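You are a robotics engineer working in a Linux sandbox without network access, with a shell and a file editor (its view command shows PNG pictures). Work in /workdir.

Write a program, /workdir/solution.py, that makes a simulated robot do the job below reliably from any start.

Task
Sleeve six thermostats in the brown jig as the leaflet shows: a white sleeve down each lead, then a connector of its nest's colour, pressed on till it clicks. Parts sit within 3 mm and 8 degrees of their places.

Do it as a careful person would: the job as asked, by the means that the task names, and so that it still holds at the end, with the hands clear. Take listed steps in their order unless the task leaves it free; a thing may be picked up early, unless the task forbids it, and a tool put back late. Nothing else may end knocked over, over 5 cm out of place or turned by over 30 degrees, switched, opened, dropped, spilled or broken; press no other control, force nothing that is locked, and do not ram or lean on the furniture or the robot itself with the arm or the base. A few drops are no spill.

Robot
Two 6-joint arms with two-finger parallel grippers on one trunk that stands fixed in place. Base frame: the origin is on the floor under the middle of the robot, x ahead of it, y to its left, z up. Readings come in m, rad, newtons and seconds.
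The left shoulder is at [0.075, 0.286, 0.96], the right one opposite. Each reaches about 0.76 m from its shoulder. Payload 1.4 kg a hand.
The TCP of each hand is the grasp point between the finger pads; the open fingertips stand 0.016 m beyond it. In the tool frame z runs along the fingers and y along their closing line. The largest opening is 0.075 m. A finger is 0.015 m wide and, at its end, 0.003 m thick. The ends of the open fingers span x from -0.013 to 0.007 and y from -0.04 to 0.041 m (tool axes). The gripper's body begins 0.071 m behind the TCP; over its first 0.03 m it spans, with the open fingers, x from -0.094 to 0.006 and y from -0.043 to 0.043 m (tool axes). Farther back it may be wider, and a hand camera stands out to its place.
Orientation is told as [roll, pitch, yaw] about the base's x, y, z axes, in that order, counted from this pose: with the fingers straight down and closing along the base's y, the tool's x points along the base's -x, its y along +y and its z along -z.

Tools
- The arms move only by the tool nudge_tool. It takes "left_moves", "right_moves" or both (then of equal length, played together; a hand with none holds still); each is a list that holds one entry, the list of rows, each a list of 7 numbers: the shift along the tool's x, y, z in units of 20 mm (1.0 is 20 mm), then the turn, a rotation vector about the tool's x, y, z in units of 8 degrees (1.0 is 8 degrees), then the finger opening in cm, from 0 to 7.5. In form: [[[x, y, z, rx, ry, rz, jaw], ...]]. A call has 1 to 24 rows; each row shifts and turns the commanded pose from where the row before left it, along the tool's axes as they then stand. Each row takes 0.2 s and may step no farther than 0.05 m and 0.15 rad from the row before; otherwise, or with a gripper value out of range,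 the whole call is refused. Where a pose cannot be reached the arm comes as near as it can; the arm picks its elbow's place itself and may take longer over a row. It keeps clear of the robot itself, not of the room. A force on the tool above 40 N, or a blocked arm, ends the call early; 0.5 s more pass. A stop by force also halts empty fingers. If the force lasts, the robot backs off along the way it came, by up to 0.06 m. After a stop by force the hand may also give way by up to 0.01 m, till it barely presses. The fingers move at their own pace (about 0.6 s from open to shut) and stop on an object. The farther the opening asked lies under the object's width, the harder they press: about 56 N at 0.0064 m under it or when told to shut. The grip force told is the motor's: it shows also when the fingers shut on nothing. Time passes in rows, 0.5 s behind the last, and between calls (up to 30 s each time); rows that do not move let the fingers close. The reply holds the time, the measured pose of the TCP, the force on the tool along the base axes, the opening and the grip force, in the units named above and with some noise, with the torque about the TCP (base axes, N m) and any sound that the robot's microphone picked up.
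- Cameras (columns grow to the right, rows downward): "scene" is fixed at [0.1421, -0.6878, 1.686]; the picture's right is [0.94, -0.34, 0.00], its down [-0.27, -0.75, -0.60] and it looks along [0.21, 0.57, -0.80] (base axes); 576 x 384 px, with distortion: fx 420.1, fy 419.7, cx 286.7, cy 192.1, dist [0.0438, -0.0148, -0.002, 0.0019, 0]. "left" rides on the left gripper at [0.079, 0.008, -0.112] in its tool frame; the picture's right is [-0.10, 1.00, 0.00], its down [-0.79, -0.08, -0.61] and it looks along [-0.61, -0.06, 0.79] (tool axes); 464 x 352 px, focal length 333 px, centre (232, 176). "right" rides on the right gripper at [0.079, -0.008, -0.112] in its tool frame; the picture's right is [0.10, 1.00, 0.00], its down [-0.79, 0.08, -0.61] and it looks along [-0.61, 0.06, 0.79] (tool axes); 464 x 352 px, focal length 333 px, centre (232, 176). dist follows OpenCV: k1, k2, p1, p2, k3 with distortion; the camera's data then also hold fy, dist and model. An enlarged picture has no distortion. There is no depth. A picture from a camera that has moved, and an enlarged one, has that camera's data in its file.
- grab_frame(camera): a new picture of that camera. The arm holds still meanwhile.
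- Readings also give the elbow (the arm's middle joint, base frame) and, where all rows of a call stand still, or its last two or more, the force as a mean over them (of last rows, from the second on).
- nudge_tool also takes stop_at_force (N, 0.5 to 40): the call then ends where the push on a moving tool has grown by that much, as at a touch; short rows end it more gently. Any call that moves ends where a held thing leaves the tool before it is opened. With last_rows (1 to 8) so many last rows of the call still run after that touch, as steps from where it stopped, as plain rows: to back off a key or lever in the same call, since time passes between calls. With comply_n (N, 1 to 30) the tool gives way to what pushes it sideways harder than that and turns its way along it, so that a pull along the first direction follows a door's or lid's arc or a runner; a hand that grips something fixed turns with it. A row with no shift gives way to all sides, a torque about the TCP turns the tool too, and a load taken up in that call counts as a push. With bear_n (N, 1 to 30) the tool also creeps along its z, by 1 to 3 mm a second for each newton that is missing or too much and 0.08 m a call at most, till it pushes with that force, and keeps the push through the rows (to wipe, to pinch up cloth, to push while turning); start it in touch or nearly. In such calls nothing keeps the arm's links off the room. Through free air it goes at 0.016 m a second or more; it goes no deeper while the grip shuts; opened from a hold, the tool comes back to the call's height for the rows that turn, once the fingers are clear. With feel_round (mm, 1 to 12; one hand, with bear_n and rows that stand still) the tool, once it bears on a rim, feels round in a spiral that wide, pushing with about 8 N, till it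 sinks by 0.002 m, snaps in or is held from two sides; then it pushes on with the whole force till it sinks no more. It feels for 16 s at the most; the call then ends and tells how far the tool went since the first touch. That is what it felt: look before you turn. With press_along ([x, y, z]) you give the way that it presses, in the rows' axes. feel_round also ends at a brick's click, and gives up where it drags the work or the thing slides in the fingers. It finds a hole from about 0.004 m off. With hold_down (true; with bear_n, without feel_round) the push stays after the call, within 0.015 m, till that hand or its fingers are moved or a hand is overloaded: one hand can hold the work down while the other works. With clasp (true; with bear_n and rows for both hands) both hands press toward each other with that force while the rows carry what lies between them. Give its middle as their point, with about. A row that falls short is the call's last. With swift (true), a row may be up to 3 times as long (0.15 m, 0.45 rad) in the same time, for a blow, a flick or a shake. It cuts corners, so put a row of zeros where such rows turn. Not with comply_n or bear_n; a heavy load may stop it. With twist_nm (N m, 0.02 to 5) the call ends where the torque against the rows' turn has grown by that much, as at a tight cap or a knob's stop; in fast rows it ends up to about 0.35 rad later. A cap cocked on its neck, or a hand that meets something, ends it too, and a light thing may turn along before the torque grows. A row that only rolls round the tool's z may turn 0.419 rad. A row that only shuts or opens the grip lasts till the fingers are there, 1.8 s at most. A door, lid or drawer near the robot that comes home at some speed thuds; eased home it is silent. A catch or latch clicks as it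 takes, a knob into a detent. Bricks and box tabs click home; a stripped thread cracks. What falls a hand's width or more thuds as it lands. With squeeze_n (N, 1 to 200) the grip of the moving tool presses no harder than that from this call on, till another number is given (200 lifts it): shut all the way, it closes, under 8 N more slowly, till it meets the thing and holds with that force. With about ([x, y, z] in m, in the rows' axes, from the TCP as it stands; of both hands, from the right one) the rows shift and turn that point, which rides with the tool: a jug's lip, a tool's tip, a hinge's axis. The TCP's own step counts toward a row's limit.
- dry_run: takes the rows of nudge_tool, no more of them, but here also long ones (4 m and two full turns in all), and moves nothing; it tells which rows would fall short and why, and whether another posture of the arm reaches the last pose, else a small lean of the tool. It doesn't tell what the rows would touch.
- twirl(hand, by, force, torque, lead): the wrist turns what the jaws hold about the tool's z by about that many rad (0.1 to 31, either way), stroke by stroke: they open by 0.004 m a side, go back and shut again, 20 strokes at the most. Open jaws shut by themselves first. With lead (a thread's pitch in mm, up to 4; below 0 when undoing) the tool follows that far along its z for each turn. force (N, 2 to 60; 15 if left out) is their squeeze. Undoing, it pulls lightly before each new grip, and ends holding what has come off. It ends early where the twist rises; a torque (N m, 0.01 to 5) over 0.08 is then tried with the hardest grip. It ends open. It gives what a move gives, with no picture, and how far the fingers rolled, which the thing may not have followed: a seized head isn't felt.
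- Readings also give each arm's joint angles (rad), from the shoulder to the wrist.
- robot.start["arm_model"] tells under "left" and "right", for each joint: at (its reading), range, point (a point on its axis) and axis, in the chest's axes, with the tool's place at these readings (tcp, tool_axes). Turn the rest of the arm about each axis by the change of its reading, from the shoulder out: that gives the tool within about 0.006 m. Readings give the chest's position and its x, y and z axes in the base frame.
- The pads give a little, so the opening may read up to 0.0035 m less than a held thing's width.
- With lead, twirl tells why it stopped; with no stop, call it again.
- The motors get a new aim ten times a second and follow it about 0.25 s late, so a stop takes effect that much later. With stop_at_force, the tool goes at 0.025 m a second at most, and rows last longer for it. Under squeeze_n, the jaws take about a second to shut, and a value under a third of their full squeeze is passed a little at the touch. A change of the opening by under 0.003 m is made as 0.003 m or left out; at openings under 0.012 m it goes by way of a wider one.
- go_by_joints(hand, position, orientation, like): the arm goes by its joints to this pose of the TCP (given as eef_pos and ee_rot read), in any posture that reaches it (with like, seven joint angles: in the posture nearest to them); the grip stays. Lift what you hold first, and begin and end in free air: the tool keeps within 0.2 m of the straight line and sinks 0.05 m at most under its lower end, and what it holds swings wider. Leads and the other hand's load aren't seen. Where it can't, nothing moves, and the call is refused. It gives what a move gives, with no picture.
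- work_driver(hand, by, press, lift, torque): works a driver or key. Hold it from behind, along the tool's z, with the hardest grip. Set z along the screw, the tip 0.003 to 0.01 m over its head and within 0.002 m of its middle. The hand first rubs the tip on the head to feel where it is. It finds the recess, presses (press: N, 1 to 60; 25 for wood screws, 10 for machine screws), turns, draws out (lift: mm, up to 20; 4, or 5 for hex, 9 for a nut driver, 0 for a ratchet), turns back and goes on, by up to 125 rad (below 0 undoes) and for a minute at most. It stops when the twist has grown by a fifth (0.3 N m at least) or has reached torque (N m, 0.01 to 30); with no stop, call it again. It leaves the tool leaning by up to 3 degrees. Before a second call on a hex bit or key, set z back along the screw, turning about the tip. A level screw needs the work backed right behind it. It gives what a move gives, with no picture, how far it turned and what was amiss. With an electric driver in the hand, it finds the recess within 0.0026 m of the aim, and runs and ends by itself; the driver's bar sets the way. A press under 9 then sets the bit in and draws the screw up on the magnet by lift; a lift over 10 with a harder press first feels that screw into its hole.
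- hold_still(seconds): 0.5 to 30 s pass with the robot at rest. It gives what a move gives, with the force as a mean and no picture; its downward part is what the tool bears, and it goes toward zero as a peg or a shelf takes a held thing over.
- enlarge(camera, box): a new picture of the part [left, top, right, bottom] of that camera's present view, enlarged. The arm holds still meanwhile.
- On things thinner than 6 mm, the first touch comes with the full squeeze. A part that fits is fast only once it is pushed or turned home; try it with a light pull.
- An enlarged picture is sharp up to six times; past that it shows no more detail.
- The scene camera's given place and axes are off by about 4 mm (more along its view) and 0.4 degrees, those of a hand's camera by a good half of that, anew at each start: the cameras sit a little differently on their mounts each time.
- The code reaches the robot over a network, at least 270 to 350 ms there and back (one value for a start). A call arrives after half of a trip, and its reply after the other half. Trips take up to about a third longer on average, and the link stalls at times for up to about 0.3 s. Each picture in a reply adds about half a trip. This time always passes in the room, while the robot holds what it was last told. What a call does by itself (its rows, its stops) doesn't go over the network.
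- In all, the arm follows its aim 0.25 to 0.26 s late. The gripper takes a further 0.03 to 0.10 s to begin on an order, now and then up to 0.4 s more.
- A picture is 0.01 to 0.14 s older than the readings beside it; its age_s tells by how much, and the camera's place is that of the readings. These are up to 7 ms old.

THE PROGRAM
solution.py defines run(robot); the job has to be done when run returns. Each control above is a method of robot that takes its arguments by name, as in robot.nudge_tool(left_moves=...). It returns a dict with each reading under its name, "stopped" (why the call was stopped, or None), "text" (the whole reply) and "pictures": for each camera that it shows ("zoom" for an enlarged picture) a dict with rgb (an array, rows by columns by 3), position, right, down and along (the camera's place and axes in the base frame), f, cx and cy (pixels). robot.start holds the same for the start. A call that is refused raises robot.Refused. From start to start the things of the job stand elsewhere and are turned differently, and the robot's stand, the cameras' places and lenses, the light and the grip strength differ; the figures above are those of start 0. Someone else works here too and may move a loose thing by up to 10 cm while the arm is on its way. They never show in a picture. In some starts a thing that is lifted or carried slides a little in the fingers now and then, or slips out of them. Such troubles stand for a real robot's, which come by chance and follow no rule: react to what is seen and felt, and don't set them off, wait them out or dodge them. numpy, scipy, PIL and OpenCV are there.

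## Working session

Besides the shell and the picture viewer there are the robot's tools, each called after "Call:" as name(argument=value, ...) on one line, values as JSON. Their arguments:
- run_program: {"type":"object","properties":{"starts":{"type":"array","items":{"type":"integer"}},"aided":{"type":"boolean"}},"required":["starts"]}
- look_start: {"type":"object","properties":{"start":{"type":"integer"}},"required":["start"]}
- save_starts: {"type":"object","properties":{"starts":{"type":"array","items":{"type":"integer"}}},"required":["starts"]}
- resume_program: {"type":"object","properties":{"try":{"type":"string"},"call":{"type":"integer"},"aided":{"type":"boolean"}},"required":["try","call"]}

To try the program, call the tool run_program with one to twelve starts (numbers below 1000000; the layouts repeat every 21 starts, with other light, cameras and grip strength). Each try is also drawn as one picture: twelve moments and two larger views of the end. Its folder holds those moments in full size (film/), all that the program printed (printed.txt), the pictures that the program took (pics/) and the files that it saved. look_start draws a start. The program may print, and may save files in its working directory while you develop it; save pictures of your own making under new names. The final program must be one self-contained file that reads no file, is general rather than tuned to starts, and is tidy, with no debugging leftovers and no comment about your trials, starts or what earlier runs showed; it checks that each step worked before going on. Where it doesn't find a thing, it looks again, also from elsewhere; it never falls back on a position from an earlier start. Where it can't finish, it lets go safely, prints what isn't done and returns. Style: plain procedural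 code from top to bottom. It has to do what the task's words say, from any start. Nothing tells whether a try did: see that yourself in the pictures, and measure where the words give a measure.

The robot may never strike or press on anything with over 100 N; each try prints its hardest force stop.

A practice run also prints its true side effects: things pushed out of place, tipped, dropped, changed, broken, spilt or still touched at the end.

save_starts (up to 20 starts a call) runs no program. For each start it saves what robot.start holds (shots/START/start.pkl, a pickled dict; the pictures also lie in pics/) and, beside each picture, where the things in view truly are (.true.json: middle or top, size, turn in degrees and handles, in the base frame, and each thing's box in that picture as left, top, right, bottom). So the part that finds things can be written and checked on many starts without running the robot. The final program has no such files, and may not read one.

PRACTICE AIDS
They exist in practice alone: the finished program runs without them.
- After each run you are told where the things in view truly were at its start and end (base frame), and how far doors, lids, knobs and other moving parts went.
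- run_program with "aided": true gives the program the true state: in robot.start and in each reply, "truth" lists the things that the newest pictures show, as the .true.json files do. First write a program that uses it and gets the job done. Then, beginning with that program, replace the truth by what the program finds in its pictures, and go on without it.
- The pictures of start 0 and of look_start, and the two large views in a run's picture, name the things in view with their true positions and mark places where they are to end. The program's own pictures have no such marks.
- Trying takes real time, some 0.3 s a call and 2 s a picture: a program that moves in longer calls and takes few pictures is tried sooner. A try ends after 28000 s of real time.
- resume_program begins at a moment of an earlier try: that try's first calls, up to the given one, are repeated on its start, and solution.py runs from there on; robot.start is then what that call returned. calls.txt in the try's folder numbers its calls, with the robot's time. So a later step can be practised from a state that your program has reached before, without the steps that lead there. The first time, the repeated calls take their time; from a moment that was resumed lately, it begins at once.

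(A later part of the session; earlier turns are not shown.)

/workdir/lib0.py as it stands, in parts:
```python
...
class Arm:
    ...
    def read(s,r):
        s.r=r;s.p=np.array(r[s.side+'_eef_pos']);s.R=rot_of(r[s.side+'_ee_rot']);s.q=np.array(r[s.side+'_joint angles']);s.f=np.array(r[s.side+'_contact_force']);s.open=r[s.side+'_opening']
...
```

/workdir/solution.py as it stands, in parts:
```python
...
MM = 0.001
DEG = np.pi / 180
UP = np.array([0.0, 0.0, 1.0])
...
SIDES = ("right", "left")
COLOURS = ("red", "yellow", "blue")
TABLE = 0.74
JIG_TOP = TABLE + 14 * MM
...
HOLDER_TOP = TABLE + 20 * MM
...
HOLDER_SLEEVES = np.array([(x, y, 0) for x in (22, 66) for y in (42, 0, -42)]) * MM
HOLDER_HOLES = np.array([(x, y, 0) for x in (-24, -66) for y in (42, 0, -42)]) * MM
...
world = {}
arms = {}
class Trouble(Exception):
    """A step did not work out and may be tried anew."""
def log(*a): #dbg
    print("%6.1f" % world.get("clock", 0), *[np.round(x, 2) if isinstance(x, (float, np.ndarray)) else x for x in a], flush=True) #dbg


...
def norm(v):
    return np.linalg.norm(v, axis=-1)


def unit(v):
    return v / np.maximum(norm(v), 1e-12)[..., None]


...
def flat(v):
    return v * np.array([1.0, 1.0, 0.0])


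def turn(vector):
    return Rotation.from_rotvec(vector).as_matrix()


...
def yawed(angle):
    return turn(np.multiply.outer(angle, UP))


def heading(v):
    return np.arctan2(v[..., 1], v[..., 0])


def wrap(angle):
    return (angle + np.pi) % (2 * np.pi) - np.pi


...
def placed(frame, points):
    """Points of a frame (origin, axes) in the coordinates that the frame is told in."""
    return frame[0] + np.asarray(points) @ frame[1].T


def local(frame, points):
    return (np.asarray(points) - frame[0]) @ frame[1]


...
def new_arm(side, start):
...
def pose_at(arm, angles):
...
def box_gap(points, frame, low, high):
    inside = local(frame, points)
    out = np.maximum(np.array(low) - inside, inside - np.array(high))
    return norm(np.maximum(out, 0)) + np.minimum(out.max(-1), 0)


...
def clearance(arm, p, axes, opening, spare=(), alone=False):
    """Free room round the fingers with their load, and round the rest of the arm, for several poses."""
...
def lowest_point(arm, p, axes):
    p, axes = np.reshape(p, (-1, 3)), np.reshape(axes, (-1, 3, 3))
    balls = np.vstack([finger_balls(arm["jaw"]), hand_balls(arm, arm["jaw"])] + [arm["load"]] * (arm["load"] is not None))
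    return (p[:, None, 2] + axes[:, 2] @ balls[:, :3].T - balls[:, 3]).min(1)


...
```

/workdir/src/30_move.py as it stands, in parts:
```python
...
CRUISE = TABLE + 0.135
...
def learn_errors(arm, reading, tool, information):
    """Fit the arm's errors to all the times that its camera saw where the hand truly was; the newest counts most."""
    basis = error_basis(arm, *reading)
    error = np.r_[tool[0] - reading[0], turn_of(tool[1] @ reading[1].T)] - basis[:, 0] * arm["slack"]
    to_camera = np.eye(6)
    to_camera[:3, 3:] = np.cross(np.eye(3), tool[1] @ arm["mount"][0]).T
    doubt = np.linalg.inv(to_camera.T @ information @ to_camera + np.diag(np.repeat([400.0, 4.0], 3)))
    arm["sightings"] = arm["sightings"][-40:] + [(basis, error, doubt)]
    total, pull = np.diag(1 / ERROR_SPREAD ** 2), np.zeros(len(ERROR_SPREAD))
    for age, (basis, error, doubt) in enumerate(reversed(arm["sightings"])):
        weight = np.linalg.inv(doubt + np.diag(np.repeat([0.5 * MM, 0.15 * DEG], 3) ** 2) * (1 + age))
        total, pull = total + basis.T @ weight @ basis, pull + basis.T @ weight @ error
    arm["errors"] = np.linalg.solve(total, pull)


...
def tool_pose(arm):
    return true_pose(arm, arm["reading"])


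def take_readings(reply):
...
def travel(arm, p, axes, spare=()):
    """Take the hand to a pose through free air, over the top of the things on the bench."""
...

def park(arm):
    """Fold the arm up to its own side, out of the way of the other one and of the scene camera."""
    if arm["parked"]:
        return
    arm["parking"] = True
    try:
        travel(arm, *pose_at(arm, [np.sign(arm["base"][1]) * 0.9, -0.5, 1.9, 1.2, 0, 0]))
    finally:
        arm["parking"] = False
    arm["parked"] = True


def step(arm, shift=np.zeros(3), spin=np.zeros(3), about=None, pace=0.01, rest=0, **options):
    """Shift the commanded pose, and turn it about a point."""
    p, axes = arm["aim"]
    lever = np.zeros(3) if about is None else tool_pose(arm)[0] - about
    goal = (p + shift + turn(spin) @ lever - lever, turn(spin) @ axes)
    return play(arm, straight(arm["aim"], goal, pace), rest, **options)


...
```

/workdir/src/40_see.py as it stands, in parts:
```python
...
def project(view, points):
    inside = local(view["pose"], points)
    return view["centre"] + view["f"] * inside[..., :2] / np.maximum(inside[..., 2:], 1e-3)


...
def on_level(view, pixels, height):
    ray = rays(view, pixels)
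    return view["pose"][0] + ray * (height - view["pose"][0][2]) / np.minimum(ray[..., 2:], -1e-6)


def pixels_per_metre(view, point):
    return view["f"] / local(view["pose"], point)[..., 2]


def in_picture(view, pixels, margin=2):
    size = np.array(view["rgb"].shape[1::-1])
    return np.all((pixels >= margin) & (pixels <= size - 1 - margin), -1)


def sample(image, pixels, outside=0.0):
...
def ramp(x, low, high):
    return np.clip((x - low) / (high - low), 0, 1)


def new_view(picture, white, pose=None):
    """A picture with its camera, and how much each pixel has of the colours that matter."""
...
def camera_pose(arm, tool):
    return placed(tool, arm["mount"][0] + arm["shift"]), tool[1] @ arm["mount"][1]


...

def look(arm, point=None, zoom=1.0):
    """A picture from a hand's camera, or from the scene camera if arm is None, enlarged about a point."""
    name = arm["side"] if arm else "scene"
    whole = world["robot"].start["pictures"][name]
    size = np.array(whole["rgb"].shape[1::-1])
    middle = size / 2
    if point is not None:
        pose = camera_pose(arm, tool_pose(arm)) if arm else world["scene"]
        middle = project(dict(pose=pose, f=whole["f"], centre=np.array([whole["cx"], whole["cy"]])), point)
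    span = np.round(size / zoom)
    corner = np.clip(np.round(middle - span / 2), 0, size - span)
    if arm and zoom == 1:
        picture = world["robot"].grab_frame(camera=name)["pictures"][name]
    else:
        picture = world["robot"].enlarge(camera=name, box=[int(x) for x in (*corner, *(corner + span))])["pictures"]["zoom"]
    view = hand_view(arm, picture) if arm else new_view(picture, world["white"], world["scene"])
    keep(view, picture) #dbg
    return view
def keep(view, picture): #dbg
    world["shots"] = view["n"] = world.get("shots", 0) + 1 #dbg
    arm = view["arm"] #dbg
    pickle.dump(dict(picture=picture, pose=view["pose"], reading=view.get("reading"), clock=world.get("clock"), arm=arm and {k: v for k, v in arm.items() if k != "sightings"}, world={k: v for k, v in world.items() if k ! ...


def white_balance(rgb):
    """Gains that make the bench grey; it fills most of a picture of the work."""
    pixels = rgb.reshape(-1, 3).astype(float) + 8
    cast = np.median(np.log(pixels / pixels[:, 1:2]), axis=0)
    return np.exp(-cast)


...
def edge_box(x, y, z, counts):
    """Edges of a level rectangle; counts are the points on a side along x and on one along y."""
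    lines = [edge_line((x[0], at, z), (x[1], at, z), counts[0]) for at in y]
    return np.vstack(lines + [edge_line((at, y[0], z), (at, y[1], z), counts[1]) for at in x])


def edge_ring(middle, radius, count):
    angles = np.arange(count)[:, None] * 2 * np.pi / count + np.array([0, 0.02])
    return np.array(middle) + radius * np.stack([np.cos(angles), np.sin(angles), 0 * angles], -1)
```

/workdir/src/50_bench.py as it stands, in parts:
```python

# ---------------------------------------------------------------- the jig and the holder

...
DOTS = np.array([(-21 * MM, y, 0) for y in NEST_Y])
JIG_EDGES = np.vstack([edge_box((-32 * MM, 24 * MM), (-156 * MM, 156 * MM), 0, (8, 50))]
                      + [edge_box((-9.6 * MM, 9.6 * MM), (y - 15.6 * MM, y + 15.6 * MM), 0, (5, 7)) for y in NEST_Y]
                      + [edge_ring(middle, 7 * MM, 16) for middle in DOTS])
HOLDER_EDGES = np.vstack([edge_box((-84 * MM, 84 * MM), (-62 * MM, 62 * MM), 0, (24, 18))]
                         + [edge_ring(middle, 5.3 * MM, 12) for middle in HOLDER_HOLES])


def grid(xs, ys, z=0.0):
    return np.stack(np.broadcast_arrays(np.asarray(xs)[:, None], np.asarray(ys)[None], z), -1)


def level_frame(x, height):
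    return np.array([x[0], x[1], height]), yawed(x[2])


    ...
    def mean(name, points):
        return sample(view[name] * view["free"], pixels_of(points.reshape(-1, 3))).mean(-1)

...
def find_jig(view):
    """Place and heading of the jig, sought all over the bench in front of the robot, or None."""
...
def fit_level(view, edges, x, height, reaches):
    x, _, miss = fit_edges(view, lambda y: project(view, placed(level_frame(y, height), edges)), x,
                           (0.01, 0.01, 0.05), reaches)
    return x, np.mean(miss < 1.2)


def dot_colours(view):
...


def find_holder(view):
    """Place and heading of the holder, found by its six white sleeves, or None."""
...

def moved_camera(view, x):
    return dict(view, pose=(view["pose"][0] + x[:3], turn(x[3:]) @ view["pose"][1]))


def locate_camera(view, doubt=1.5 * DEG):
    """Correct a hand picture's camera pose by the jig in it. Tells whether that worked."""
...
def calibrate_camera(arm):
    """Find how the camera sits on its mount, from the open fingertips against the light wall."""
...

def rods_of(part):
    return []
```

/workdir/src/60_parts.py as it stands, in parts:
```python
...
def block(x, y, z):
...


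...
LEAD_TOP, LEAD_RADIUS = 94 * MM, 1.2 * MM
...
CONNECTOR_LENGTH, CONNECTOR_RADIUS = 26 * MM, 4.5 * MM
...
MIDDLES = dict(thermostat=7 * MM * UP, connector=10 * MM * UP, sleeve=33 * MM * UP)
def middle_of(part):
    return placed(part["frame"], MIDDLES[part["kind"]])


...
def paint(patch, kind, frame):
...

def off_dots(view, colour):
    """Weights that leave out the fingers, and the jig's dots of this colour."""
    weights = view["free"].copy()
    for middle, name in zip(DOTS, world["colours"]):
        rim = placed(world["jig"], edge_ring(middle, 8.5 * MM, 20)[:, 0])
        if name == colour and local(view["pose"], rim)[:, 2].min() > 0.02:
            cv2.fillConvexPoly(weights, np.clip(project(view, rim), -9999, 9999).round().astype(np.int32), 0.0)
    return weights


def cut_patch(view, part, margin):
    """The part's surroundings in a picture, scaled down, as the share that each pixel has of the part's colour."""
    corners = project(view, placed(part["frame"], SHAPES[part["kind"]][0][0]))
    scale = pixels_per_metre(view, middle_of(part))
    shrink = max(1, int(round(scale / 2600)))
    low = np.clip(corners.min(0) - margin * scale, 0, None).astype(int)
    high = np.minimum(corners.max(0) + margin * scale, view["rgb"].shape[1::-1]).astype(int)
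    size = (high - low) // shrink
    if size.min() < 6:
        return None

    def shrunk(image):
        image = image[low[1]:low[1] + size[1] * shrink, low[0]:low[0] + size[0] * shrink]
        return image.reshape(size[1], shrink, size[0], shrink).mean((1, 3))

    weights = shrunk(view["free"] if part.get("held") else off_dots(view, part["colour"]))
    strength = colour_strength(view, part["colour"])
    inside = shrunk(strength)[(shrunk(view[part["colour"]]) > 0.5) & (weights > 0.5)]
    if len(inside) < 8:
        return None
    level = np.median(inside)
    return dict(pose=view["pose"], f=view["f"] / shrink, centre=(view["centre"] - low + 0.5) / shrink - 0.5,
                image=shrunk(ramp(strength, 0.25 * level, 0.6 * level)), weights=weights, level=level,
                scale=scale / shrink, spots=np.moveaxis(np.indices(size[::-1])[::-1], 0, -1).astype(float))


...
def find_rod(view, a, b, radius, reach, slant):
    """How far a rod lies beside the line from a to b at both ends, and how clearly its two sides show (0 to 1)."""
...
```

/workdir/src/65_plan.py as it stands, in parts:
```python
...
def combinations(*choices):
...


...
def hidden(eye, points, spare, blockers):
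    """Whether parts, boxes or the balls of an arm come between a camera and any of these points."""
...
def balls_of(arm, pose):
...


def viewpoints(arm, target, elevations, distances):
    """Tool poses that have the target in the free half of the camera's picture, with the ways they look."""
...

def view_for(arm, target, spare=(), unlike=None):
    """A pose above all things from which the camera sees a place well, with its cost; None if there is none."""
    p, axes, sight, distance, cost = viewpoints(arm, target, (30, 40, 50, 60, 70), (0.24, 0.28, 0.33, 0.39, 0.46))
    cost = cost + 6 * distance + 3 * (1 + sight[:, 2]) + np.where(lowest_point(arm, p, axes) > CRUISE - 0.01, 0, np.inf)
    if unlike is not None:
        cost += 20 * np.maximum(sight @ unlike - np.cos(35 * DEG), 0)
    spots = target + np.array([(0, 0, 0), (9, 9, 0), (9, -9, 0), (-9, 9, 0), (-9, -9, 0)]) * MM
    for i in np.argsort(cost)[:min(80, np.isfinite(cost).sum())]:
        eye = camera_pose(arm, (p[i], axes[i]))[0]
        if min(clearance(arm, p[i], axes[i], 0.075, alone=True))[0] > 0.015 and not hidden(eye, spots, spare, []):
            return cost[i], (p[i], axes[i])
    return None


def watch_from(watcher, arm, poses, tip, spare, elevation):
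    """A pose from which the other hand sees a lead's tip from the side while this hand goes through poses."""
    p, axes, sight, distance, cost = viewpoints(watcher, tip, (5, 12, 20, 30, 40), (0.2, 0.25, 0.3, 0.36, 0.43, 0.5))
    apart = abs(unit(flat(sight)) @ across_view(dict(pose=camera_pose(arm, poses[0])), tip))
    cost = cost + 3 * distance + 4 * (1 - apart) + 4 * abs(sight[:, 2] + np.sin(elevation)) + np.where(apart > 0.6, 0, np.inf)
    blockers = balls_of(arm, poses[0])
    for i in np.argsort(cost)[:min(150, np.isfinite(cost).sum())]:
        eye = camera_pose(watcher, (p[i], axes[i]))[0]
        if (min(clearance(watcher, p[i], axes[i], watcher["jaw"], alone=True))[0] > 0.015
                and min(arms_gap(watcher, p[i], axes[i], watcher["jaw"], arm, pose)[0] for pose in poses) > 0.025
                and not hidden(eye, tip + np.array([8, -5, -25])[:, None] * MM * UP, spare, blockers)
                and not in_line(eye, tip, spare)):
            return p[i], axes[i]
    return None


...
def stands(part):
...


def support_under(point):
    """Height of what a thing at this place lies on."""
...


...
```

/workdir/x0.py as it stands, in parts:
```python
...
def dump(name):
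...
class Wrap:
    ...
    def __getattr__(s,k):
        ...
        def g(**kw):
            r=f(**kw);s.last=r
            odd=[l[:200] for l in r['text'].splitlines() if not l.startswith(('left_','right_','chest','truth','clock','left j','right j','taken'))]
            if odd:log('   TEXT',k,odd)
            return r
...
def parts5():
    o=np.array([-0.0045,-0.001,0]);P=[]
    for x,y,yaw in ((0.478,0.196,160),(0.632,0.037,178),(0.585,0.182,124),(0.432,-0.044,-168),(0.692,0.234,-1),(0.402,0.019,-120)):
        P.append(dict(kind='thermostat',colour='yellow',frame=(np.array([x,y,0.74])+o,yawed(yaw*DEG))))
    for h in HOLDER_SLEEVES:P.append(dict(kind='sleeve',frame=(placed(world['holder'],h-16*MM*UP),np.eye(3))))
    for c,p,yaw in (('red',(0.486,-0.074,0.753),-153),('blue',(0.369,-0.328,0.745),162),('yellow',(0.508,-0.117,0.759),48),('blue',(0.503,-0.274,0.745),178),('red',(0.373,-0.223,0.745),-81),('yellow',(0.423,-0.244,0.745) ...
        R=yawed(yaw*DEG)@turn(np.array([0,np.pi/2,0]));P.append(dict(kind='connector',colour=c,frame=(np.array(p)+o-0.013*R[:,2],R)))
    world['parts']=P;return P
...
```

```bash
cd /workdir && python3 - <<'E'
p='src/50_bench.py';s=open(p).read()
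s=s.replace('''

def rods_of(part):
    return []
''','')
s=s.replace('''def moved_camera(view, x):''','''def leaflet_edges(inset):
    """The rim of the leaflet, in a level frame amid its lower edge."""
    width, height = LEAFLET_SIZE[0] / 2 - inset, (inset, LEAFLET_SIZE[1] - inset)
    return edge_box(height, (-width, width), 0, (20, 20)) @ turn([0, LEAFLET_LEAN - 90 * DEG, 0]).T


def find_leaflet(view):
    """Place and heading of the leaflet that stands behind the jig, or None."""
    bench = np.median(sample(view["grey"], project(view, placed(world["jig"], edge_box((-0.06, 0.06), (-0.1, 0.2), -0.014, (9, 9))))))
    paper = cv2.GaussianBlur(ramp(view["rgb"].min(2) / bench, 1.4, 1.9), (0, 0), 1)
    x, y, angle = combinations(np.arange(0.08, 0.35, 0.01), np.arange(-0.3, 0.31, 0.015), np.arange(-24, 25, 4) * DEG)
    origins = placed(world["jig"], np.c_[x, y, np.full(len(x), TABLE - JIG_TOP)])
    axes = world["jig"][1] @ yawed(angle)
    inner, outer = (project(view, origins[:, None] + leaflet_edges(inset)[:, 0] @ axes.transpose(0, 2, 1)) for inset in (0.01, -0.01))
    score = ((sample(paper, inner) - sample(paper, outer)) * in_picture(view, outer)).mean(1)
    best = score.argmax()
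    if score[best] < 0.25:
        return None
    return fit_level(view, leaflet_edges(0), np.r_[origins[best, :2], heading(axes[best, :, 0])], TABLE, (5, 3, 2))[0]


def moved_camera(view, x):''')
s=s.replace('''

def grid(xs, ys, z=0.0):''','''LEAFLET_SIZE, LEAFLET_LEAN = (0.421, 0.304), 29.5 * DEG


def grid(xs, ys, z=0.0):''').replace("for middle in HOLDER_HOLES])LEAF","for middle in HOLDER_HOLES])\nLEAF")
s=s.replace("# ---------------------------------------------------------------- the jig and the holder","# ---------------------------------------------------------------- the jig, the holder and the leaflet")
open(p,'w').write(s)
p='src/65_plan.py';s=open(p).read()
a=s.index("def view_for(");b=s.index("def watch_from(")
s=s[:a]+'''def view_for(arm, target, spare=(), unlike=(), margin=0.015):
    """A pose above all things from which the camera sees a place well, with its cost; None if there is none."""
    p, axes, sight, distance, cost = viewpoints(arm, target, (30, 40, 50, 60, 70), (0.24, 0.28, 0.33, 0.39, 0.46, 0.55))
    cost = cost + 6 * distance + 3 * (1 + sight[:, 2])
    cost[lowest_point(arm, p, axes) < CRUISE - 0.025 + margin] = np.inf
    for other in unlike:
        cost += 20 * np.maximum(sight @ other - np.cos(35 * DEG), 0)
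    spots = target + np.array([(0, 0, 0), (9, 9, 0), (9, -9, 0), (-9, 9, 0), (-9, -9, 0)]) * MM
    best = None
    for i in np.argsort(cost)[:min(100, np.isfinite(cost).sum())]:
        if best and cost[i] > best[0]:
            break
        if min(clearance(arm, p[i], axes[i], 0.075, alone=True))[0] > margin:
            eye = camera_pose(arm, (p[i], axes[i]))[0]
            total = cost[i] + 0.6 * sum(hidden(eye, [spot], spare, []) for spot in spots)
            if not best or total < best[0]:
                best = (total, (p[i], axes[i]))
    return best


'''+s[b:]
open(p,'w').write(s)
E
cat > src/62_survey.py <<'E'


# ---------------------------------------------------------------- finding the parts

WORK_AREA = np.array([(-0.35, -0.53), (0.39, 0.5)])
LYING = turn([0, 90 * DEG, 0])


def loose(*kinds):
    return [part for part in world["parts"] if part["kind"] in kinds and not part.get("held") and "nest" not in part]


def forget(part):
    world["parts"] = [other for other in world["parts"] if other is not part]


def in_work_area(point):
    inside = local(world["jig"], point)[..., :2]
    return np.all((inside > WORK_AREA[0]) & (inside < WORK_AREA[1]), -1)


def behind_something(eye, point):
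    """Whether the line of sight to a point passes through the leaflet or the robot's stand."""
    line = point + np.linspace(0.01, 1, 150)[:, None] * (eye - point)
    return any(box_gap(line, *box).min() < 3 * MM for box in world["screens"])


def resting_place(view, pixel, height):
    """Where a thing is that shows at this pixel and is so high over what it lies on."""
    for level in (HOLDER_TOP, JIG_TOP):
        point = on_level(view, pixel, level + height)
        if support_under(point) == level:
            return point
    return on_level(view, pixel, TABLE + height)


def resting_parts(view, pixel, colour):
    """All the ways in which a part of this colour may rest so that its middle shows at the pixel."""
    yaws = yawed(np.arange(0, 360, 15) * DEG)
    ways = [("connector", CONNECTOR_RADIUS, axes) for axes in yaws[:12] @ LYING] + [("connector", 10 * MM, np.eye(3))]
    if colour == "yellow":
        ways += [("thermostat", 7 * MM, axes) for axes in yaws[:12]]
    return [dict(kind=kind, colour=colour, frame=(resting_place(view, pixel, height) - axes @ MIDDLES[kind], axes))
            for kind, height, axes in ways]


def lead_shows(view, part):
    low, high = (placed(part["frame"], height * UP) for height in (14 * MM, 80 * MM))
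    return find_rod(view, low, high, LEAD_RADIUS, 3 * MM, 3 * MM)[2]


def explain(view, pixel, colour, size):
    """The parts that make up a patch of colour of about this size, roughly."""
    guesses = resting_parts(view, pixel, colour)
    patch = cut_patch(view, guesses[0], size + 8 * MM, 1500)
    if patch is None:
        return []
    weights, found = patch["weights"].copy(), []
    stamps = [paint(patch, guess["kind"], guess["frame"]).astype(np.float32) for guess in guesses]
    anchor = np.clip(project(patch, middle_of(guesses[0])).round(), 0, np.array(weights.shape[::-1]) - 1).astype(int)
    while len(found) < 3:
        evidence, options = ((2 * patch["image"] - 1) * weights).astype(np.float32), {}
        for guess, stamp in zip(guesses, stamps):
            gain = cv2.filter2D(evidence, -1, stamp, anchor=tuple(anchor.tolist()), borderType=cv2.BORDER_CONSTANT)
            if gain.max() > max(0.3 * stamp.sum(), options.get(guess["kind"], [0])[0]):
                shift = np.array(np.unravel_index(gain.argmax(), gain.shape)[::-1]) - anchor
                height = middle_of(guess)[2] - support_under(middle_of(guess))
                middle = resting_place(patch, project(patch, middle_of(guess)) + shift, height)
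                frame = (guess["frame"][0] + middle - middle_of(guess), guess["frame"][1])
                options[guess["kind"]] = (gain.max(), dict(guess, frame=frame, match=gain.max() / stamp.sum()))
        if "thermostat" in options: options["thermostat"][1]["lead"] = lead_shows(view, options["thermostat"][1]) #dbg
        if "thermostat" in options and 0 < lead_shows(view, options["thermostat"][1]) < 0.35:
            del options["thermostat"]
        if not options:
            break
        found.append(max(options.values(), key=lambda option: option[0])[1])
        found[-1]["level"], found[-1]["gains"] = patch["level"], {k: o[0] / patch["scale"] ** 2 * 1e6 for k, o in options.items()} #dbg
        cover = paint(patch, found[-1]["kind"], found[-1]["frame"])
        weights *= cv2.dilate(cover, np.ones((3, 3), np.uint8), iterations=int(1.5 * MM * patch["scale"]) + 1) < 0.3
    return found


def parts_in(view):
    """The loose thermostats and connectors that a picture shows."""
    found = []
    for colour in COLOURS:
        free = view["free"].copy()
        for part in world["parts"]:
            if "nest" in part and part.get("colour") == colour:
                blank_out(free, view, middle_of(part) + block((-18, 18), (-18, 18), (-12, 12)))
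        mask = view[colour] * off_dots(dict(view, free=free), colour) > 0.5
        labels, count = ndimage.label(ndimage.binary_dilation(mask, iterations=2))
        for label in range(1, count + 1):
            pixels = np.argwhere((labels == label) & mask)[:, ::-1]
            point = resting_place(view, pixels.mean(0), 6 * MM)
            scale = pixels_per_metre(view, point)
            if (len(pixels) < 10 or not 40 < len(pixels) / (scale * MM) ** 2 < 900 or not in_work_area(point)
                    or not in_picture(view, pixels).all() or behind_something(view["pose"][0], point)):
                continue
            alone = dict(view, free=free * ((labels == label) | (labels == 0)))
            found += explain(alone, pixels.mean(0), colour, norm(pixels - pixels.mean(0)).max() / scale)
    return found


def in_plain_view(view, part):
    corners = project(view, middle_of(part) + block((-22, 22), (-22, 22), (0,)))
    blockers = np.vstack([balls_of(arm, tool_pose(arm)) for arm in arms.values() if arm is not view["arm"]])
    return (in_picture(view, corners).all() and sample(view["free"], corners).min() > 0.5
            and not hidden(view["pose"][0], [middle_of(part)], [part], blockers + [0, 0, 0, 0.02]))


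def update_parts(view):
    """Bring what is known of the loose parts in line with a picture."""
    found = parts_in(view)
    known = loose("thermostat", "connector")
    pairs = [(norm(flat(middle_of(old) - middle_of(new))), i, j) for i, old in enumerate(known) for j, new in enumerate(found)
             if old["colour"] == new["colour"]]
    olds, news = set(range(len(known))), set(range(len(found)))
    for distance, i, j in sorted(pairs):
        if i in olds and j in news and distance < 20 * MM:
            olds.remove(i)
            news.remove(j)
            old, detail = known[i], pixels_per_metre(view, middle_of(known[i]))
            if detail > old["detail"] or (distance > 8 * MM and view["arm"] and in_plain_view(view, old)):
                old.update(found[j], detail=detail)
    for i in olds:
        if in_plain_view(view, known[i]):
            log("gone", known[i]["kind"], known[i]["colour"], middle_of(known[i]) * 1000) #dbg
            forget(known[i])
    world["parts"] += [dict(found[j], detail=pixels_per_metre(view, middle_of(found[j]))) for j in news]


def survey():
    """Look over the whole bench with the scene camera, piece by piece."""
    for arm in arms.values():
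        park(arm)
    whole = camera_of(None)
    places = placed(world["jig"], grid(*(np.arange(low, high, 0.03) for low, high in WORK_AREA.T), TABLE - JIG_TOP)).reshape(-1, 3)
    pixels = project(whole, places)
    open_ = in_picture(whole, pixels, 8) & [not behind_something(whole["pose"][0], place) for place in places]
    covers = np.all(abs(pixels[:, None] - pixels) < np.array(whole["rgb"].shape[1::-1]) / 6 - 12, -1)
    while (covers & open_).sum(1).max() > 3:
        best = (covers & open_).sum(1).argmax()
        update_parts(look(None, places[best], 3))
        open_ &= ~covers[best]


def go_and_look(arm, target, spare=(), unlike=(), margin=0.015):
    """Bring a hand's camera over a place and take in what it shows. Returns the picture."""
    arm["jaw"] = max(arm["jaw"], 0.03)
    choice = view_for(arm, target, spare, unlike, margin)
    if choice is None:
        raise Trouble("the %s hand cannot look there" % arm["side"])
    travel(arm, *choice[1])
    view = look(arm)
    locate_camera(view, 2 * DEG if len(arm["sightings"]) > 1 else 4 * DEG if arm["sightings"] else 7 * DEG)
    if arm["sightings"]:
        update_parts(view)
    return view
E
python3 - <<'E'
p='/workdir/src/60_parts.py';s=open(p).read()
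a=s.index("def off_dots(");b=s.index("def cut_patch(")
s=s[:a]+'''def blank_out(weights, view, points):
    if local(view["pose"], points)[:, 2].min() > 0.02:
        hull = cv2.convexHull(np.clip(project(view, points), -9999, 9999).round().astype(np.int32))
        cv2.fillConvexPoly(weights, hull, 0.0)


def off_dots(view, colour):
    """Weights that leave out the fingers, and the jig's dots of this colour."""
    weights = view["free"].copy()
    for middle, name in zip(DOTS, world["colours"]):
        if name == colour:
            blank_out(weights, view, placed(world["jig"], edge_ring(middle, 8.5 * MM, 20)[:, 0]))
    return weights


'''+s[b:]
s=s.replace("def cut_patch(view, part, margin):","def cut_patch(view, part, margin, detail=2600):").replace("scale / 2600","scale / detail")
open(p,'w').write(s)
p='/workdir/src/40_see.py';s=open(p).read()
a=s.index("def look(");b=s.index("    span = np.round")
s=s[:a]+'''def camera_of(arm):
    """A hand's camera as it stands now, or the scene camera if arm is None."""
    whole = world["robot"].start["pictures"][arm["side"] if arm else "scene"]
    pose = camera_pose(arm, tool_pose(arm)) if arm else world["scene"]
    return dict(pose=pose, f=whole["f"], centre=np.array([whole["cx"], whole["cy"]]), rgb=whole["rgb"])


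def look(arm, point=None, zoom=1.0):
    """A picture from a hand's camera, or from the scene camera if arm is None, enlarged about a point."""
    name = arm["side"] if arm else "scene"
    size = np.array(camera_of(arm)["rgb"].shape[1::-1])
    middle = size / 2 if point is None else project(camera_of(arm), point)
'''+s[b:]
s=s.replace('''def keep(view, picture): #dbg''','''

def look_closely(arm, point, width):
    """A picture that is enlarged so as to show about this width round a point."""
    camera = camera_of(arm)
    return look(arm, point, np.clip(camera["rgb"].shape[1] / (pixels_per_metre(camera, point) * width), 1, 6))
def keep(view, picture): #dbg''')
open(p,'w').write(s)
E
cat > src/80_start.py <<'E'


# ---------------------------------------------------------------- getting ready

ROBOT_STAND = ((np.zeros(3), np.eye(3)), (-0.15, -0.43, 0.78), (0.165, 0.43, 0.895))


def wake_up(robot):
    """Get to know the arms and the cameras, and fold the arms away."""
    world.update(robot=robot, boxes=[ROBOT_STAND], screens=[ROBOT_STAND], supports=[], parts=[])
    for side in SIDES:
        arms[side] = new_arm(side, robot.start)
    take_readings(robot.start)
    scene = new_view(robot.start["pictures"]["scene"], np.ones(3))
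    world["scene"], world["white"] = scene["pose"], white_balance(scene["rgb"])
    for side, arm in arms.items():
        arm["white"] = white_balance(robot.start["pictures"][side]["rgb"])
        for swing, pitch in ((0, 0.7), (-0.4, 0.5), (0.4, 0.5), (0, 0.3)):
            travel(arm, *pose_at(arm, [swing, -0.1, 1.3, pitch, 0, 0]))
            if calibrate_camera(arm):
                break
        park(arm)


def seek(find):
    """Look with the scene camera till find gives something, with the arms swung elsewhere for each new try."""
    for swing in (0.9, 1.5, 0.2, 0.9):
        for arm in arms.values():
            park(arm, swing)
        result = find()
        if result is not None:
            return result
    return None


def sight_jig():
    x = find_jig(look(None))
    if x is None:
        return None
    view = look_closely(None, level_frame(x, JIG_TOP)[0], 0.55)
    x, share = fit_level(view, JIG_EDGES, x, JIG_TOP, (8, 4, 2, 2))
    world["jig"] = level_frame(x, JIG_TOP)
    log("jig", x * 1000, share, dot_colours(view).max(1)) #dbg
    return [COLOURS[i] for i in dot_colours(view).argmax(1)] if share > 0.4 and dot_colours(view).max(1).min() > 0.2 else None


def sight_holder():
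    x = find_holder(look(None, placed(world["jig"], (0, -0.2, 0)), 2))
    if x is None:
        return None
    x, share = fit_level(look_closely(None, level_frame(x, HOLDER_TOP)[0], 0.35), HOLDER_EDGES, x, HOLDER_TOP, (8, 4, 2, 2))
    log("holder", local(world["jig"], level_frame(x, HOLDER_TOP)[0]) * 1000, share) #dbg
    return level_frame(x, HOLDER_TOP)


def find_bench():
    """Find the jig, the holder with its sleeves and the leaflet, and mark what the arms must keep away from."""
    colours = seek(sight_jig)
    if colours is None:
        raise Trouble("the jig was not found")
    jig, world["colours"] = world["jig"], colours
    holder = world["holder"] = seek(sight_holder)
    if holder is None:
        raise Trouble("the sleeves were not found")
    x = seek(lambda: find_leaflet(look(None)))
    if x is None:
        raise Trouble("the leaflet was not found, so the way past it is unknown")
    log("leaflet", local(jig, level_frame(x, TABLE)[0]) * 1000, wrap(x[2] - heading(jig[1][:, 0])) / DEG) #dbg
    width, height = LEAFLET_SIZE[0] / 2 + 5 * MM, LEAFLET_SIZE[1] + 5 * MM
    leaflet = ((level_frame(x, TABLE)[0], yawed(x[2]) @ turn([0, LEAFLET_LEAN, 0])), (-4 * MM, -width, 0), (0.2, width, height))
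    world["supports"] = [(jig, (-0.032, -0.156, -0.02), (0.024, 0.156, 0)), (holder, (-0.084, -0.062, -0.02), (0.084, 0.062, 0))]
    wall = (jig, (0.41, -2, -0.1), (1, 2, 2))
    neighbour = [(jig, (-0.15, 0.43, -0.1), (1, 2, 0.04)), (jig, (0.08, 0.52, -0.1), (1, 2, 0.27))]
    world["screens"] += [leaflet]
    world["boxes"] += [leaflet, wall] + neighbour + world["supports"]
    world["parts"] += [dict(kind="sleeve", hole=hole, frame=(placed(holder, hole - 16 * MM * UP), holder[1]))
                       for hole in HOLDER_SLEEVES]


def true_up(arm):
    """Look at the jig from several sides, to learn how the hand truly stands."""
    sights = []
    for y in (0, 0.06, -0.06, 0, 0.1, -0.1):
        if len(arm["sightings"]) < 3:
            target = placed(world["jig"], (0, y, 0))
            view = go_and_look(arm, target, (), sights, 0.025 if arm["sightings"] else 0.06)
            log("true up", arm["side"], view["n"], view.get("located"), view.get("fit", [0])[:2]) #dbg
            sights.append(unit(target - view["pose"][0]))
    if not arm["sightings"]:
        raise Trouble("the %s hand's camera does not see the jig" % arm["side"])
    park(arm)
E
python3 - <<'E'
p='/workdir/src/30_move.py';s=open(p).read()
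a=s.index("def park(");b=s.index("def step(")
s=s[:a]+'''def park(arm, swing=0.9):
    """Fold the arm up to its own side, out of the way of the other one and of the scene camera."""
    if arm["parked"] == swing:
        return
    arm["parking"] = True
    try:
        travel(arm, *pose_at(arm, [np.sign(arm["base"][1]) * swing, -0.5, 1.9, 1.2, 0, 0]))
    finally:
        arm["parking"] = False
    arm["parked"] = swing


'''+s[b:]
open(p,'w').write(s)
E
cat > e6.py <<'E'
def listing():
    for p in loose('thermostat','connector'):log(p['kind'][:4],p['colour'],local(world['jig'],middle_of(p))*1000,'match',p['match'],'det',p['detail']/1000)
def run(robot):
    np.set_printoptions(linewidth=250,suppress=True,precision=2)
    import sys;out=sys.stdout;sys.stdout=open('log.txt','w')
    pickle.dump(robot.start,open('start.pkl','wb'))
    try:
        wake_up(Wrap(robot,robot.start));find_bench();dump('bench.pkl');survey();listing()
        for a in arms.values():true_up(a)
        listing();dump('state.pkl');robot.hold_still(seconds=0.5)
    except Exception:
        traceback.print_exc(file=sys.stdout);print('EXC',file=out)
    sys.stdout.flush();print(time.process_time(),len(loose('thermostat')),len(loose('connector')),file=out)
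E
sed -i "s/'left j','right j','taken'))\]/'left j','right j','taken')) and 'of its own' not in l]/" x0.py; python3 build.py x0.py e6.py && grep -n "LEAFLET_SIZE, " -B2 -A3 solution.py | head
```

```text
661-HOLDER_EDGES = np.vstack([edge_box((-84 * MM, 84 * MM), (-62 * MM, 62 * MM), 0, (24, 18))]
662-                         + [edge_ring(middle, 5.3 * MM, 12) for middle in HOLDER_HOLES])
663:LEAFLET_SIZE, LEAFLET_LEAN = (0.421, 0.304), 29.5 * DEG
664-
665-
666-def grid(xs, ys, z=0.0):
```

Call:
run_program(starts=[0,1,6,11,12,15])

```text
start 0: the program ran to its end; ended at 72 s after 37 calls; force stops 0; side effects: none; picture: runs/025_start0/film.png
truly, at the start (base frame, m): stiff-lead thermostat middle [0.552, -0.102, 0.787], turned 48.0 degrees; short sleeve middle [0.537, -0.213, 0.777], turned -90.0 degrees; stiff-lead thermostat middle [0.636, 0.177, 0.787], turned -151.0 degrees; short sleeve middle [0.537, -0.255, 0.777], turned -90.0 degrees; stiff-lead thermostat middle [0.387, -0.083, 0.787], turned -96.0 degrees; short sleeve middle [0.537, -0.297, 0.777], turned -90.0 degrees; stiff-lead thermostat middle [0.323, 0.098, 0.787], turned -108.0 degrees; short sleeve middle [0.581, -0.213, 0.777], turned -90.0 degrees; stiff-lead thermostat middle [0.283, 0.157, 0.787], turned 101.0 degrees; short sleeve middle [0.581, -0.255, 0.777], turned -90.0 degrees; stiff-lead thermostat middle [0.387, 0.212, 0.787], turned 1.0 degrees; short sleeve middle [0.581, -0.297, 0.777], turned -90.0 degrees; red connector middle [0.637, -0.335, 0.745], turned 13.0 degrees; blue connector middle [0.629, -0.055, 0.745], turned 39.0 degrees; yellow connector middle [0.362, 0.027, 0.745], turned 59.0 degrees; blue connector middle [0.556, -0.348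, 0.745], turned -8.0 degrees
truly, at the end (base frame, m): stiff-lead thermostat middle [0.552, -0.102, 0.787], turned 48.0 degrees; short sleeve middle [0.537, -0.213, 0.777], turned -90.0 degrees; stiff-lead thermostat middle [0.636, 0.177, 0.787], turned -151.0 degrees; short sleeve middle [0.537, -0.255, 0.777], turned -90.0 degrees; stiff-lead thermostat middle [0.387, -0.083, 0.787], turned -96.0 degrees; short sleeve middle [0.537, -0.297, 0.777], turned -90.0 degrees; stiff-lead thermostat middle [0.323, 0.098, 0.787], turned -108.0 degrees; short sleeve middle [0.581, -0.213, 0.777], turned -90.0 degrees; stiff-lead thermostat middle [0.283, 0.157, 0.787], turned 101.0 degrees; short sleeve middle [0.581, -0.255, 0.777], turned -90.0 degrees; stiff-lead thermostat middle [0.387, 0.212, 0.787], turned 1.0 degrees; short sleeve middle [0.581, -0.297, 0.777], turned -90.0 degrees; red connector middle [0.637, -0.335, 0.745], turned 13.0 degrees; blue connector middle [0.629, -0.055, 0.745], turned 39.0 degrees; yellow connector middle [0.362, 0.027, 0.745], turned 59.0 degrees; blue connector middle [0.556, -0.348, 0.745], turned -8.0 degrees
5.451424717 8 8

start 1: the program ran to its end; ended at 74 s after 37 calls; force stops 0; side effects: none; picture: runs/025_start1/film.png
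truly, at the start (base frame, m): stiff-lead thermostat middle [0.777, 0.181, 0.787], turned 100.0 degrees; short sleeve middle [0.537, -0.263, 0.777], turned -90.0 degrees; stiff-lead thermostat middle [0.583, 0.187, 0.787], turned -8.0 degrees; short sleeve middle [0.537, -0.305, 0.777], turned -90.0 degrees; stiff-lead thermostat middle [0.556, 0.108, 0.787], turned 105.0 degrees; short sleeve middle [0.537, -0.347, 0.777], turned -90.0 degrees; stiff-lead thermostat middle [0.539, -0.15, 0.787], turned 79.0 degrees; short sleeve middle [0.581, -0.263, 0.777], turned -90.0 degrees; stiff-lead thermostat middle [0.628, 0.13, 0.787], turned -2.0 degrees; short sleeve middle [0.581, -0.305, 0.777], turned -90.0 degrees; stiff-lead thermostat middle [0.589, -0.04, 0.787], turned 15.0 degrees; short sleeve middle [0.581, -0.347, 0.777], turned -90.0 degrees; red connector middle [0.42, -0.44, 0.745], turned 118.0 degrees; blue connector middle [0.564, -0.083, 0.745], turned 14.0 degrees; yellow connector middle [0.488, -0.114, 0.755], turned 142.0 degrees; blue connector middle [0.457, -0.235, 0.744], turned 95.0 degrees
truly, at the end (base frame, m): stiff-lead thermostat middle [0.777, 0.181, 0.787], turned 100.0 degrees; short sleeve middle [0.537, -0.263, 0.777], turned -90.0 degrees; stiff-lead thermostat middle [0.583, 0.187, 0.787], turned -8.0 degrees; short sleeve middle [0.537, -0.305, 0.777], turned -90.0 degrees; stiff-lead thermostat middle [0.556, 0.108, 0.787], turned 105.0 degrees; short sleeve middle [0.537, -0.347, 0.777], turned -90.0 degrees; stiff-lead thermostat middle [0.539, -0.15, 0.787], turned 79.0 degrees; short sleeve middle [0.581, -0.263, 0.777], turned -90.0 degrees; stiff-lead thermostat middle [0.628, 0.13, 0.787], turned -2.0 degrees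; short sleeve middle [0.581, -0.305, 0.777], turned -90.0 degrees; stiff-lead thermostat middle [0.589, -0.04, 0.787], turned 15.0 degrees; short sleeve middle [0.581, -0.347, 0.777], turned -90.0 degrees; red connector middle [0.42, -0.44, 0.745], turned 118.0 degrees; blue connector middle [0.564, -0.083, 0.745], turned 14.0 degrees; yellow connector middle [0.488, -0.114, 0.755], turned 142.0 degrees; blue connector middle [0.457, -0.235, 0.744], turned 95.0 degrees
7.010394466 6 5

start 6: the program ran to its end; ended at 80 s after 39 calls; force stops 0; side effects: none; picture: runs/025_start6/film.png
truly, at the start (base frame, m): stiff-lead thermostat middle [0.722, -0.36, 0.787], turned -72.0 degrees; short sleeve middle [0.229, -0.601, 0.777], turned -135.0 degrees; stiff-lead thermostat middle [0.48, -0.465, 0.787], turned -39.0 degrees; short sleeve middle [0.199, -0.631, 0.777], turned -135.0 degrees; stiff-lead thermostat middle [0.461, -0.006, 0.787], turned -2.0 degrees; short sleeve middle [0.17, -0.66, 0.777], turned -135.0 degrees; stiff-lead thermostat middle [0.277, -0.161, 0.787], turned 94.0 degrees; short sleeve middle [0.26, -0.632, 0.777], turned -135.0 degrees; stiff-lead thermostat middle [0.356, -0.482, 0.787], turned 49.0 degrees; short sleeve middle [0.231, -0.662, 0.777], turned -135.0 degrees; stiff-lead thermostat middle [0.659, -0.355, 0.787], turned 50.0 degrees; short sleeve middle [0.201, -0.692, 0.777], turned -135.0 degrees; red connector middle [0.206, -0.394, 0.745], turned -166.0 degrees; blue connector middle [0.283, -0.599, 0.744], turned 59.0 degrees; yellow connector middle [0.224, -0.743, 0.745], turned -46.0 degrees; blue connector middle [0.079, -0.554, 0.745], turned -60.0 degrees
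truly, at the end (base frame, m): stiff-lead thermostat middle [0.722, -0.36, 0.787], turned -72.0 degrees; short sleeve middle [0.229, -0.601, 0.777], turned -135.0 degrees; stiff-lead thermostat middle [0.48, -0.465, 0.787], turned -39.0 degrees; short sleeve middle [0.199, -0.631, 0.777], turned -135.0 degrees; stiff-lead thermostat middle [0.461, -0.006, 0.787], turned -2.0 degrees; short sleeve middle [0.17, -0.66, 0.777], turned -135.0 degrees; stiff-lead thermostat middle [0.277, -0.161, 0.787], turned 94.0 degrees; short sleeve middle [0.26, -0.632, 0.777], turned -135.0 degrees; stiff-lead thermostat middle [0.356, -0.482, 0.787], turned 49.0 degrees; short sleeve middle [0.231, -0.662, 0.777], turned -135.0 degrees; stiff-lead thermostat middle [0.659, -0.355, 0.787], turned 50.0 degrees; short sleeve middle [0.201, -0.692, 0.777], turned -135.0 degrees; red connector middle [0.206, -0.394, 0.745], turned -166.0 degrees; blue connector middle [0.283, -0.599, 0.744], turned 59.0 degrees; yellow connector middle [0.224, -0.743, 0.745], turned -46.0 degrees; red connector middle [0.313, -0.371, 0.745], turned -154.0 degrees
4.976991378 5 8

start 11: the program ran to its end; ended at 72 s after 36 calls; force stops 0; side effects: none; picture: runs/025_start11/film.png
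truly, at the start (base frame, m): stiff-lead thermostat middle [0.397, -0.465, 0.787], turned 124.0 degrees; short sleeve middle [0.229, -0.53, 0.777], turned -135.0 degrees; stiff-lead thermostat middle [0.497, -0.154, 0.787], turned -165.0 degrees; short sleeve middle [0.199, -0.56, 0.777], turned -135.0 degrees; stiff-lead thermostat middle [0.417, -0.057, 0.787], turned 78.0 degrees; short sleeve middle [0.17, -0.59, 0.777], turned -135.0 degrees; stiff-lead thermostat middle [0.368, -0.085, 0.787], turned -158.0 degrees; short sleeve middle [0.26, -0.561, 0.777], turned -135.0 degrees; stiff-lead thermostat middle [0.307, -0.177, 0.787], turned 161.0 degrees; short sleeve middle [0.231, -0.591, 0.777], turned -135.0 degrees; stiff-lead thermostat middle [0.41, -0.147, 0.787], turned -100.0 degrees; short sleeve middle [0.201, -0.621, 0.777], turned -135.0 degrees; red connector middle [0.356, -0.574, 0.745], turned 93.0 degrees; blue connector middle [0.359, -0.226, 0.745], turned 129.0 degrees; yellow connector middle [0.226, -0.351, 0.745], turned 57.0 degrees; blue connector middle [0.382, -0.515, 0.745], turned -89.0 degrees
truly, at the end (base frame, m): stiff-lead thermostat middle [0.397, -0.465, 0.787], turned 124.0 degrees; short sleeve middle [0.229, -0.53, 0.777], turned -135.0 degrees; stiff-lead thermostat middle [0.497, -0.154, 0.787], turned -165.0 degrees; short sleeve middle [0.199, -0.56, 0.777], turned -135.0 degrees; stiff-lead thermostat middle [0.417, -0.057, 0.787], turned 78.0 degrees; short sleeve middle [0.17, -0.59, 0.777], turned -135.0 degrees; stiff-lead thermostat middle [0.368, -0.085, 0.787], turned -158.0 degrees; short sleeve middle [0.26, -0.561, 0.777], turned -135.0 degrees; stiff-lead thermostat middle [0.307, -0.177, 0.787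], turned 161.0 degrees; short sleeve middle [0.231, -0.591, 0.777], turned -135.0 degrees; stiff-lead thermostat middle [0.41, -0.147, 0.787], turned -100.0 degrees; short sleeve middle [0.201, -0.621, 0.777], turned -135.0 degrees; red connector middle [0.356, -0.574, 0.745], turned 93.0 degrees; blue connector middle [0.359, -0.226, 0.745], turned 129.0 degrees; yellow connector middle [0.226, -0.351, 0.745], turned 57.0 degrees; blue connector middle [0.382, -0.515, 0.745], turned -89.0 degrees
4.699046607 4 6

start 12: the program ran to its end; ended at 74 s after 37 calls; force stops 0; side effects: none; picture: runs/025_start12/film.png
truly, at the start (base frame, m): stiff-lead thermostat middle [0.307, 0.108, 0.787], turned -115.0 degrees; short sleeve middle [0.537, -0.163, 0.777], turned -90.0 degrees; stiff-lead thermostat middle [0.408, 0.174, 0.787], turned 16.0 degrees; short sleeve middle [0.537, -0.205, 0.777], turned -90.0 degrees; stiff-lead thermostat middle [0.571, 0.04, 0.787], turned 90.0 degrees; stiff-lead thermostat middle [0.637, 0.113, 0.787], turned 116.0 degrees; short sleeve middle [0.581, -0.163, 0.777], turned -90.0 degrees; stiff-lead thermostat middle [0.654, 0.402, 0.787], turned -85.0 degrees; short sleeve middle [0.581, -0.205, 0.777], turned -90.0 degrees; stiff-lead thermostat middle [0.532, 0.327, 0.787], turned 8.0 degrees; short sleeve middle [0.581, -0.247, 0.777], turned -90.0 degrees; red connector middle [0.58, -0.13, 0.745], turned -127.0 degrees; blue connector middle [0.468, -0.074, 0.758], turned -25.0 degrees; yellow connector middle [0.582, -0.304, 0.745], turned -152.0 degrees; blue connector middle [0.582, -0.051, 0.745], turned 49.0 degrees; red connector middle [0.46, 0.04, 0.759], turned 154.0 degrees
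truly, at the end (base frame, m): short sleeve middle [0.537, -0.163, 0.777], turned -90.0 degrees; stiff-lead thermostat middle [0.408, 0.174, 0.787], turned 16.0 degrees; short sleeve middle [0.537, -0.205, 0.777], turned -90.0 degrees; stiff-lead thermostat middle [0.571, 0.04, 0.787], turned 90.0 degrees; short sleeve middle [0.537, -0.247, 0.777], turned -90.0 degrees; stiff-lead thermostat middle [0.637, 0.113, 0.787], turned 116.0 degrees; short sleeve middle [0.581, -0.163, 0.777], turned -90.0 degrees; stiff-lead thermostat middle [0.654, 0.402, 0.787], turned -85.0 degrees; short sleeve middle [0.581, -0.205, 0.777], turned -90.0 degrees; stiff-lead thermostat middle [0.532, 0.327, 0.787], turned 8.0 degrees; short sleeve middle [0.581, -0.247, 0.777], turned -90.0 degrees; red connector middle [0.58, -0.13, 0.745], turned -127.0 degrees; blue connector middle [0.468, -0.074, 0.758], turned -25.0 degrees; yellow connector middle [0.582, -0.304, 0.745], turned -152.0 degrees; blue connector middle [0.582, -0.051, 0.745], turned 49.0 degrees; red connector middle [0.46, 0.04, 0.759], turned 154.0 degrees
6.304779338 5 9

start 15: the program ran to its end; ended at 77 s after 39 calls; force stops 0; side effects: none; picture: runs/025_start15/film.png
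truly, at the start (base frame, m): stiff-lead thermostat middle [0.512, -0.122, 0.787], turned 23.0 degrees; short sleeve middle [0.229, -0.53, 0.777], turned -135.0 degrees; stiff-lead thermostat middle [0.562, -0.296, 0.787], turned -49.0 degrees; short sleeve middle [0.199, -0.56, 0.777], turned -135.0 degrees; stiff-lead thermostat middle [0.449, -0.424, 0.787], turned -83.0 degrees; short sleeve middle [0.17, -0.59, 0.777], turned -135.0 degrees; stiff-lead thermostat middle [0.618, -0.205, 0.787], turned -113.0 degrees; short sleeve middle [0.26, -0.561, 0.777], turned -135.0 degrees; stiff-lead thermostat middle [0.389, 0.007, 0.787], turned -4.0 degrees; short sleeve middle [0.231, -0.591, 0.777], turned -135.0 degrees; stiff-lead thermostat middle [0.648, -0.131, 0.787], turned -88.0 degrees; short sleeve middle [0.201, -0.621, 0.777], turned -135.0 degrees; blue connector middle [0.307, -0.574, 0.745], turned 119.0 degrees; yellow connector middle [0.352, -0.326, 0.756], turned -83.0 degrees; blue connector middle [0.119, -0.644, 0.745], turned 180.0 degrees; red connector middle [0.438, -0.474, 0.745], turned 130.0 degrees
truly, at the end (base frame, m): stiff-lead thermostat middle [0.512, -0.122, 0.787], turned 23.0 degrees; short sleeve middle [0.229, -0.53, 0.777], turned -135.0 degrees; stiff-lead thermostat middle [0.562, -0.296, 0.787], turned -49.0 degrees; short sleeve middle [0.199, -0.56, 0.777], turned -135.0 degrees; stiff-lead thermostat middle [0.449, -0.424, 0.787], turned -83.0 degrees; short sleeve middle [0.17, -0.59, 0.777], turned -135.0 degrees; stiff-lead thermostat middle [0.618, -0.205, 0.787], turned -113.0 degrees; short sleeve middle [0.26, -0.561, 0.777], turned -135.0 degrees; stiff-lead thermostat middle [0.389, 0.007, 0.787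], turned -4.0 degrees; short sleeve middle [0.231, -0.591, 0.777], turned -135.0 degrees; stiff-lead thermostat middle [0.648, -0.131, 0.787], turned -88.0 degrees; short sleeve middle [0.201, -0.621, 0.777], turned -135.0 degrees; blue connector middle [0.307, -0.574, 0.745], turned 119.0 degrees; yellow connector middle [0.352, -0.326, 0.756], turned -83.0 degrees; blue connector middle [0.119, -0.644, 0.745], turned 180.0 degrees; red connector middle [0.438, -0.474, 0.745], turned 130.0 degrees
5.9384269 4 6
```

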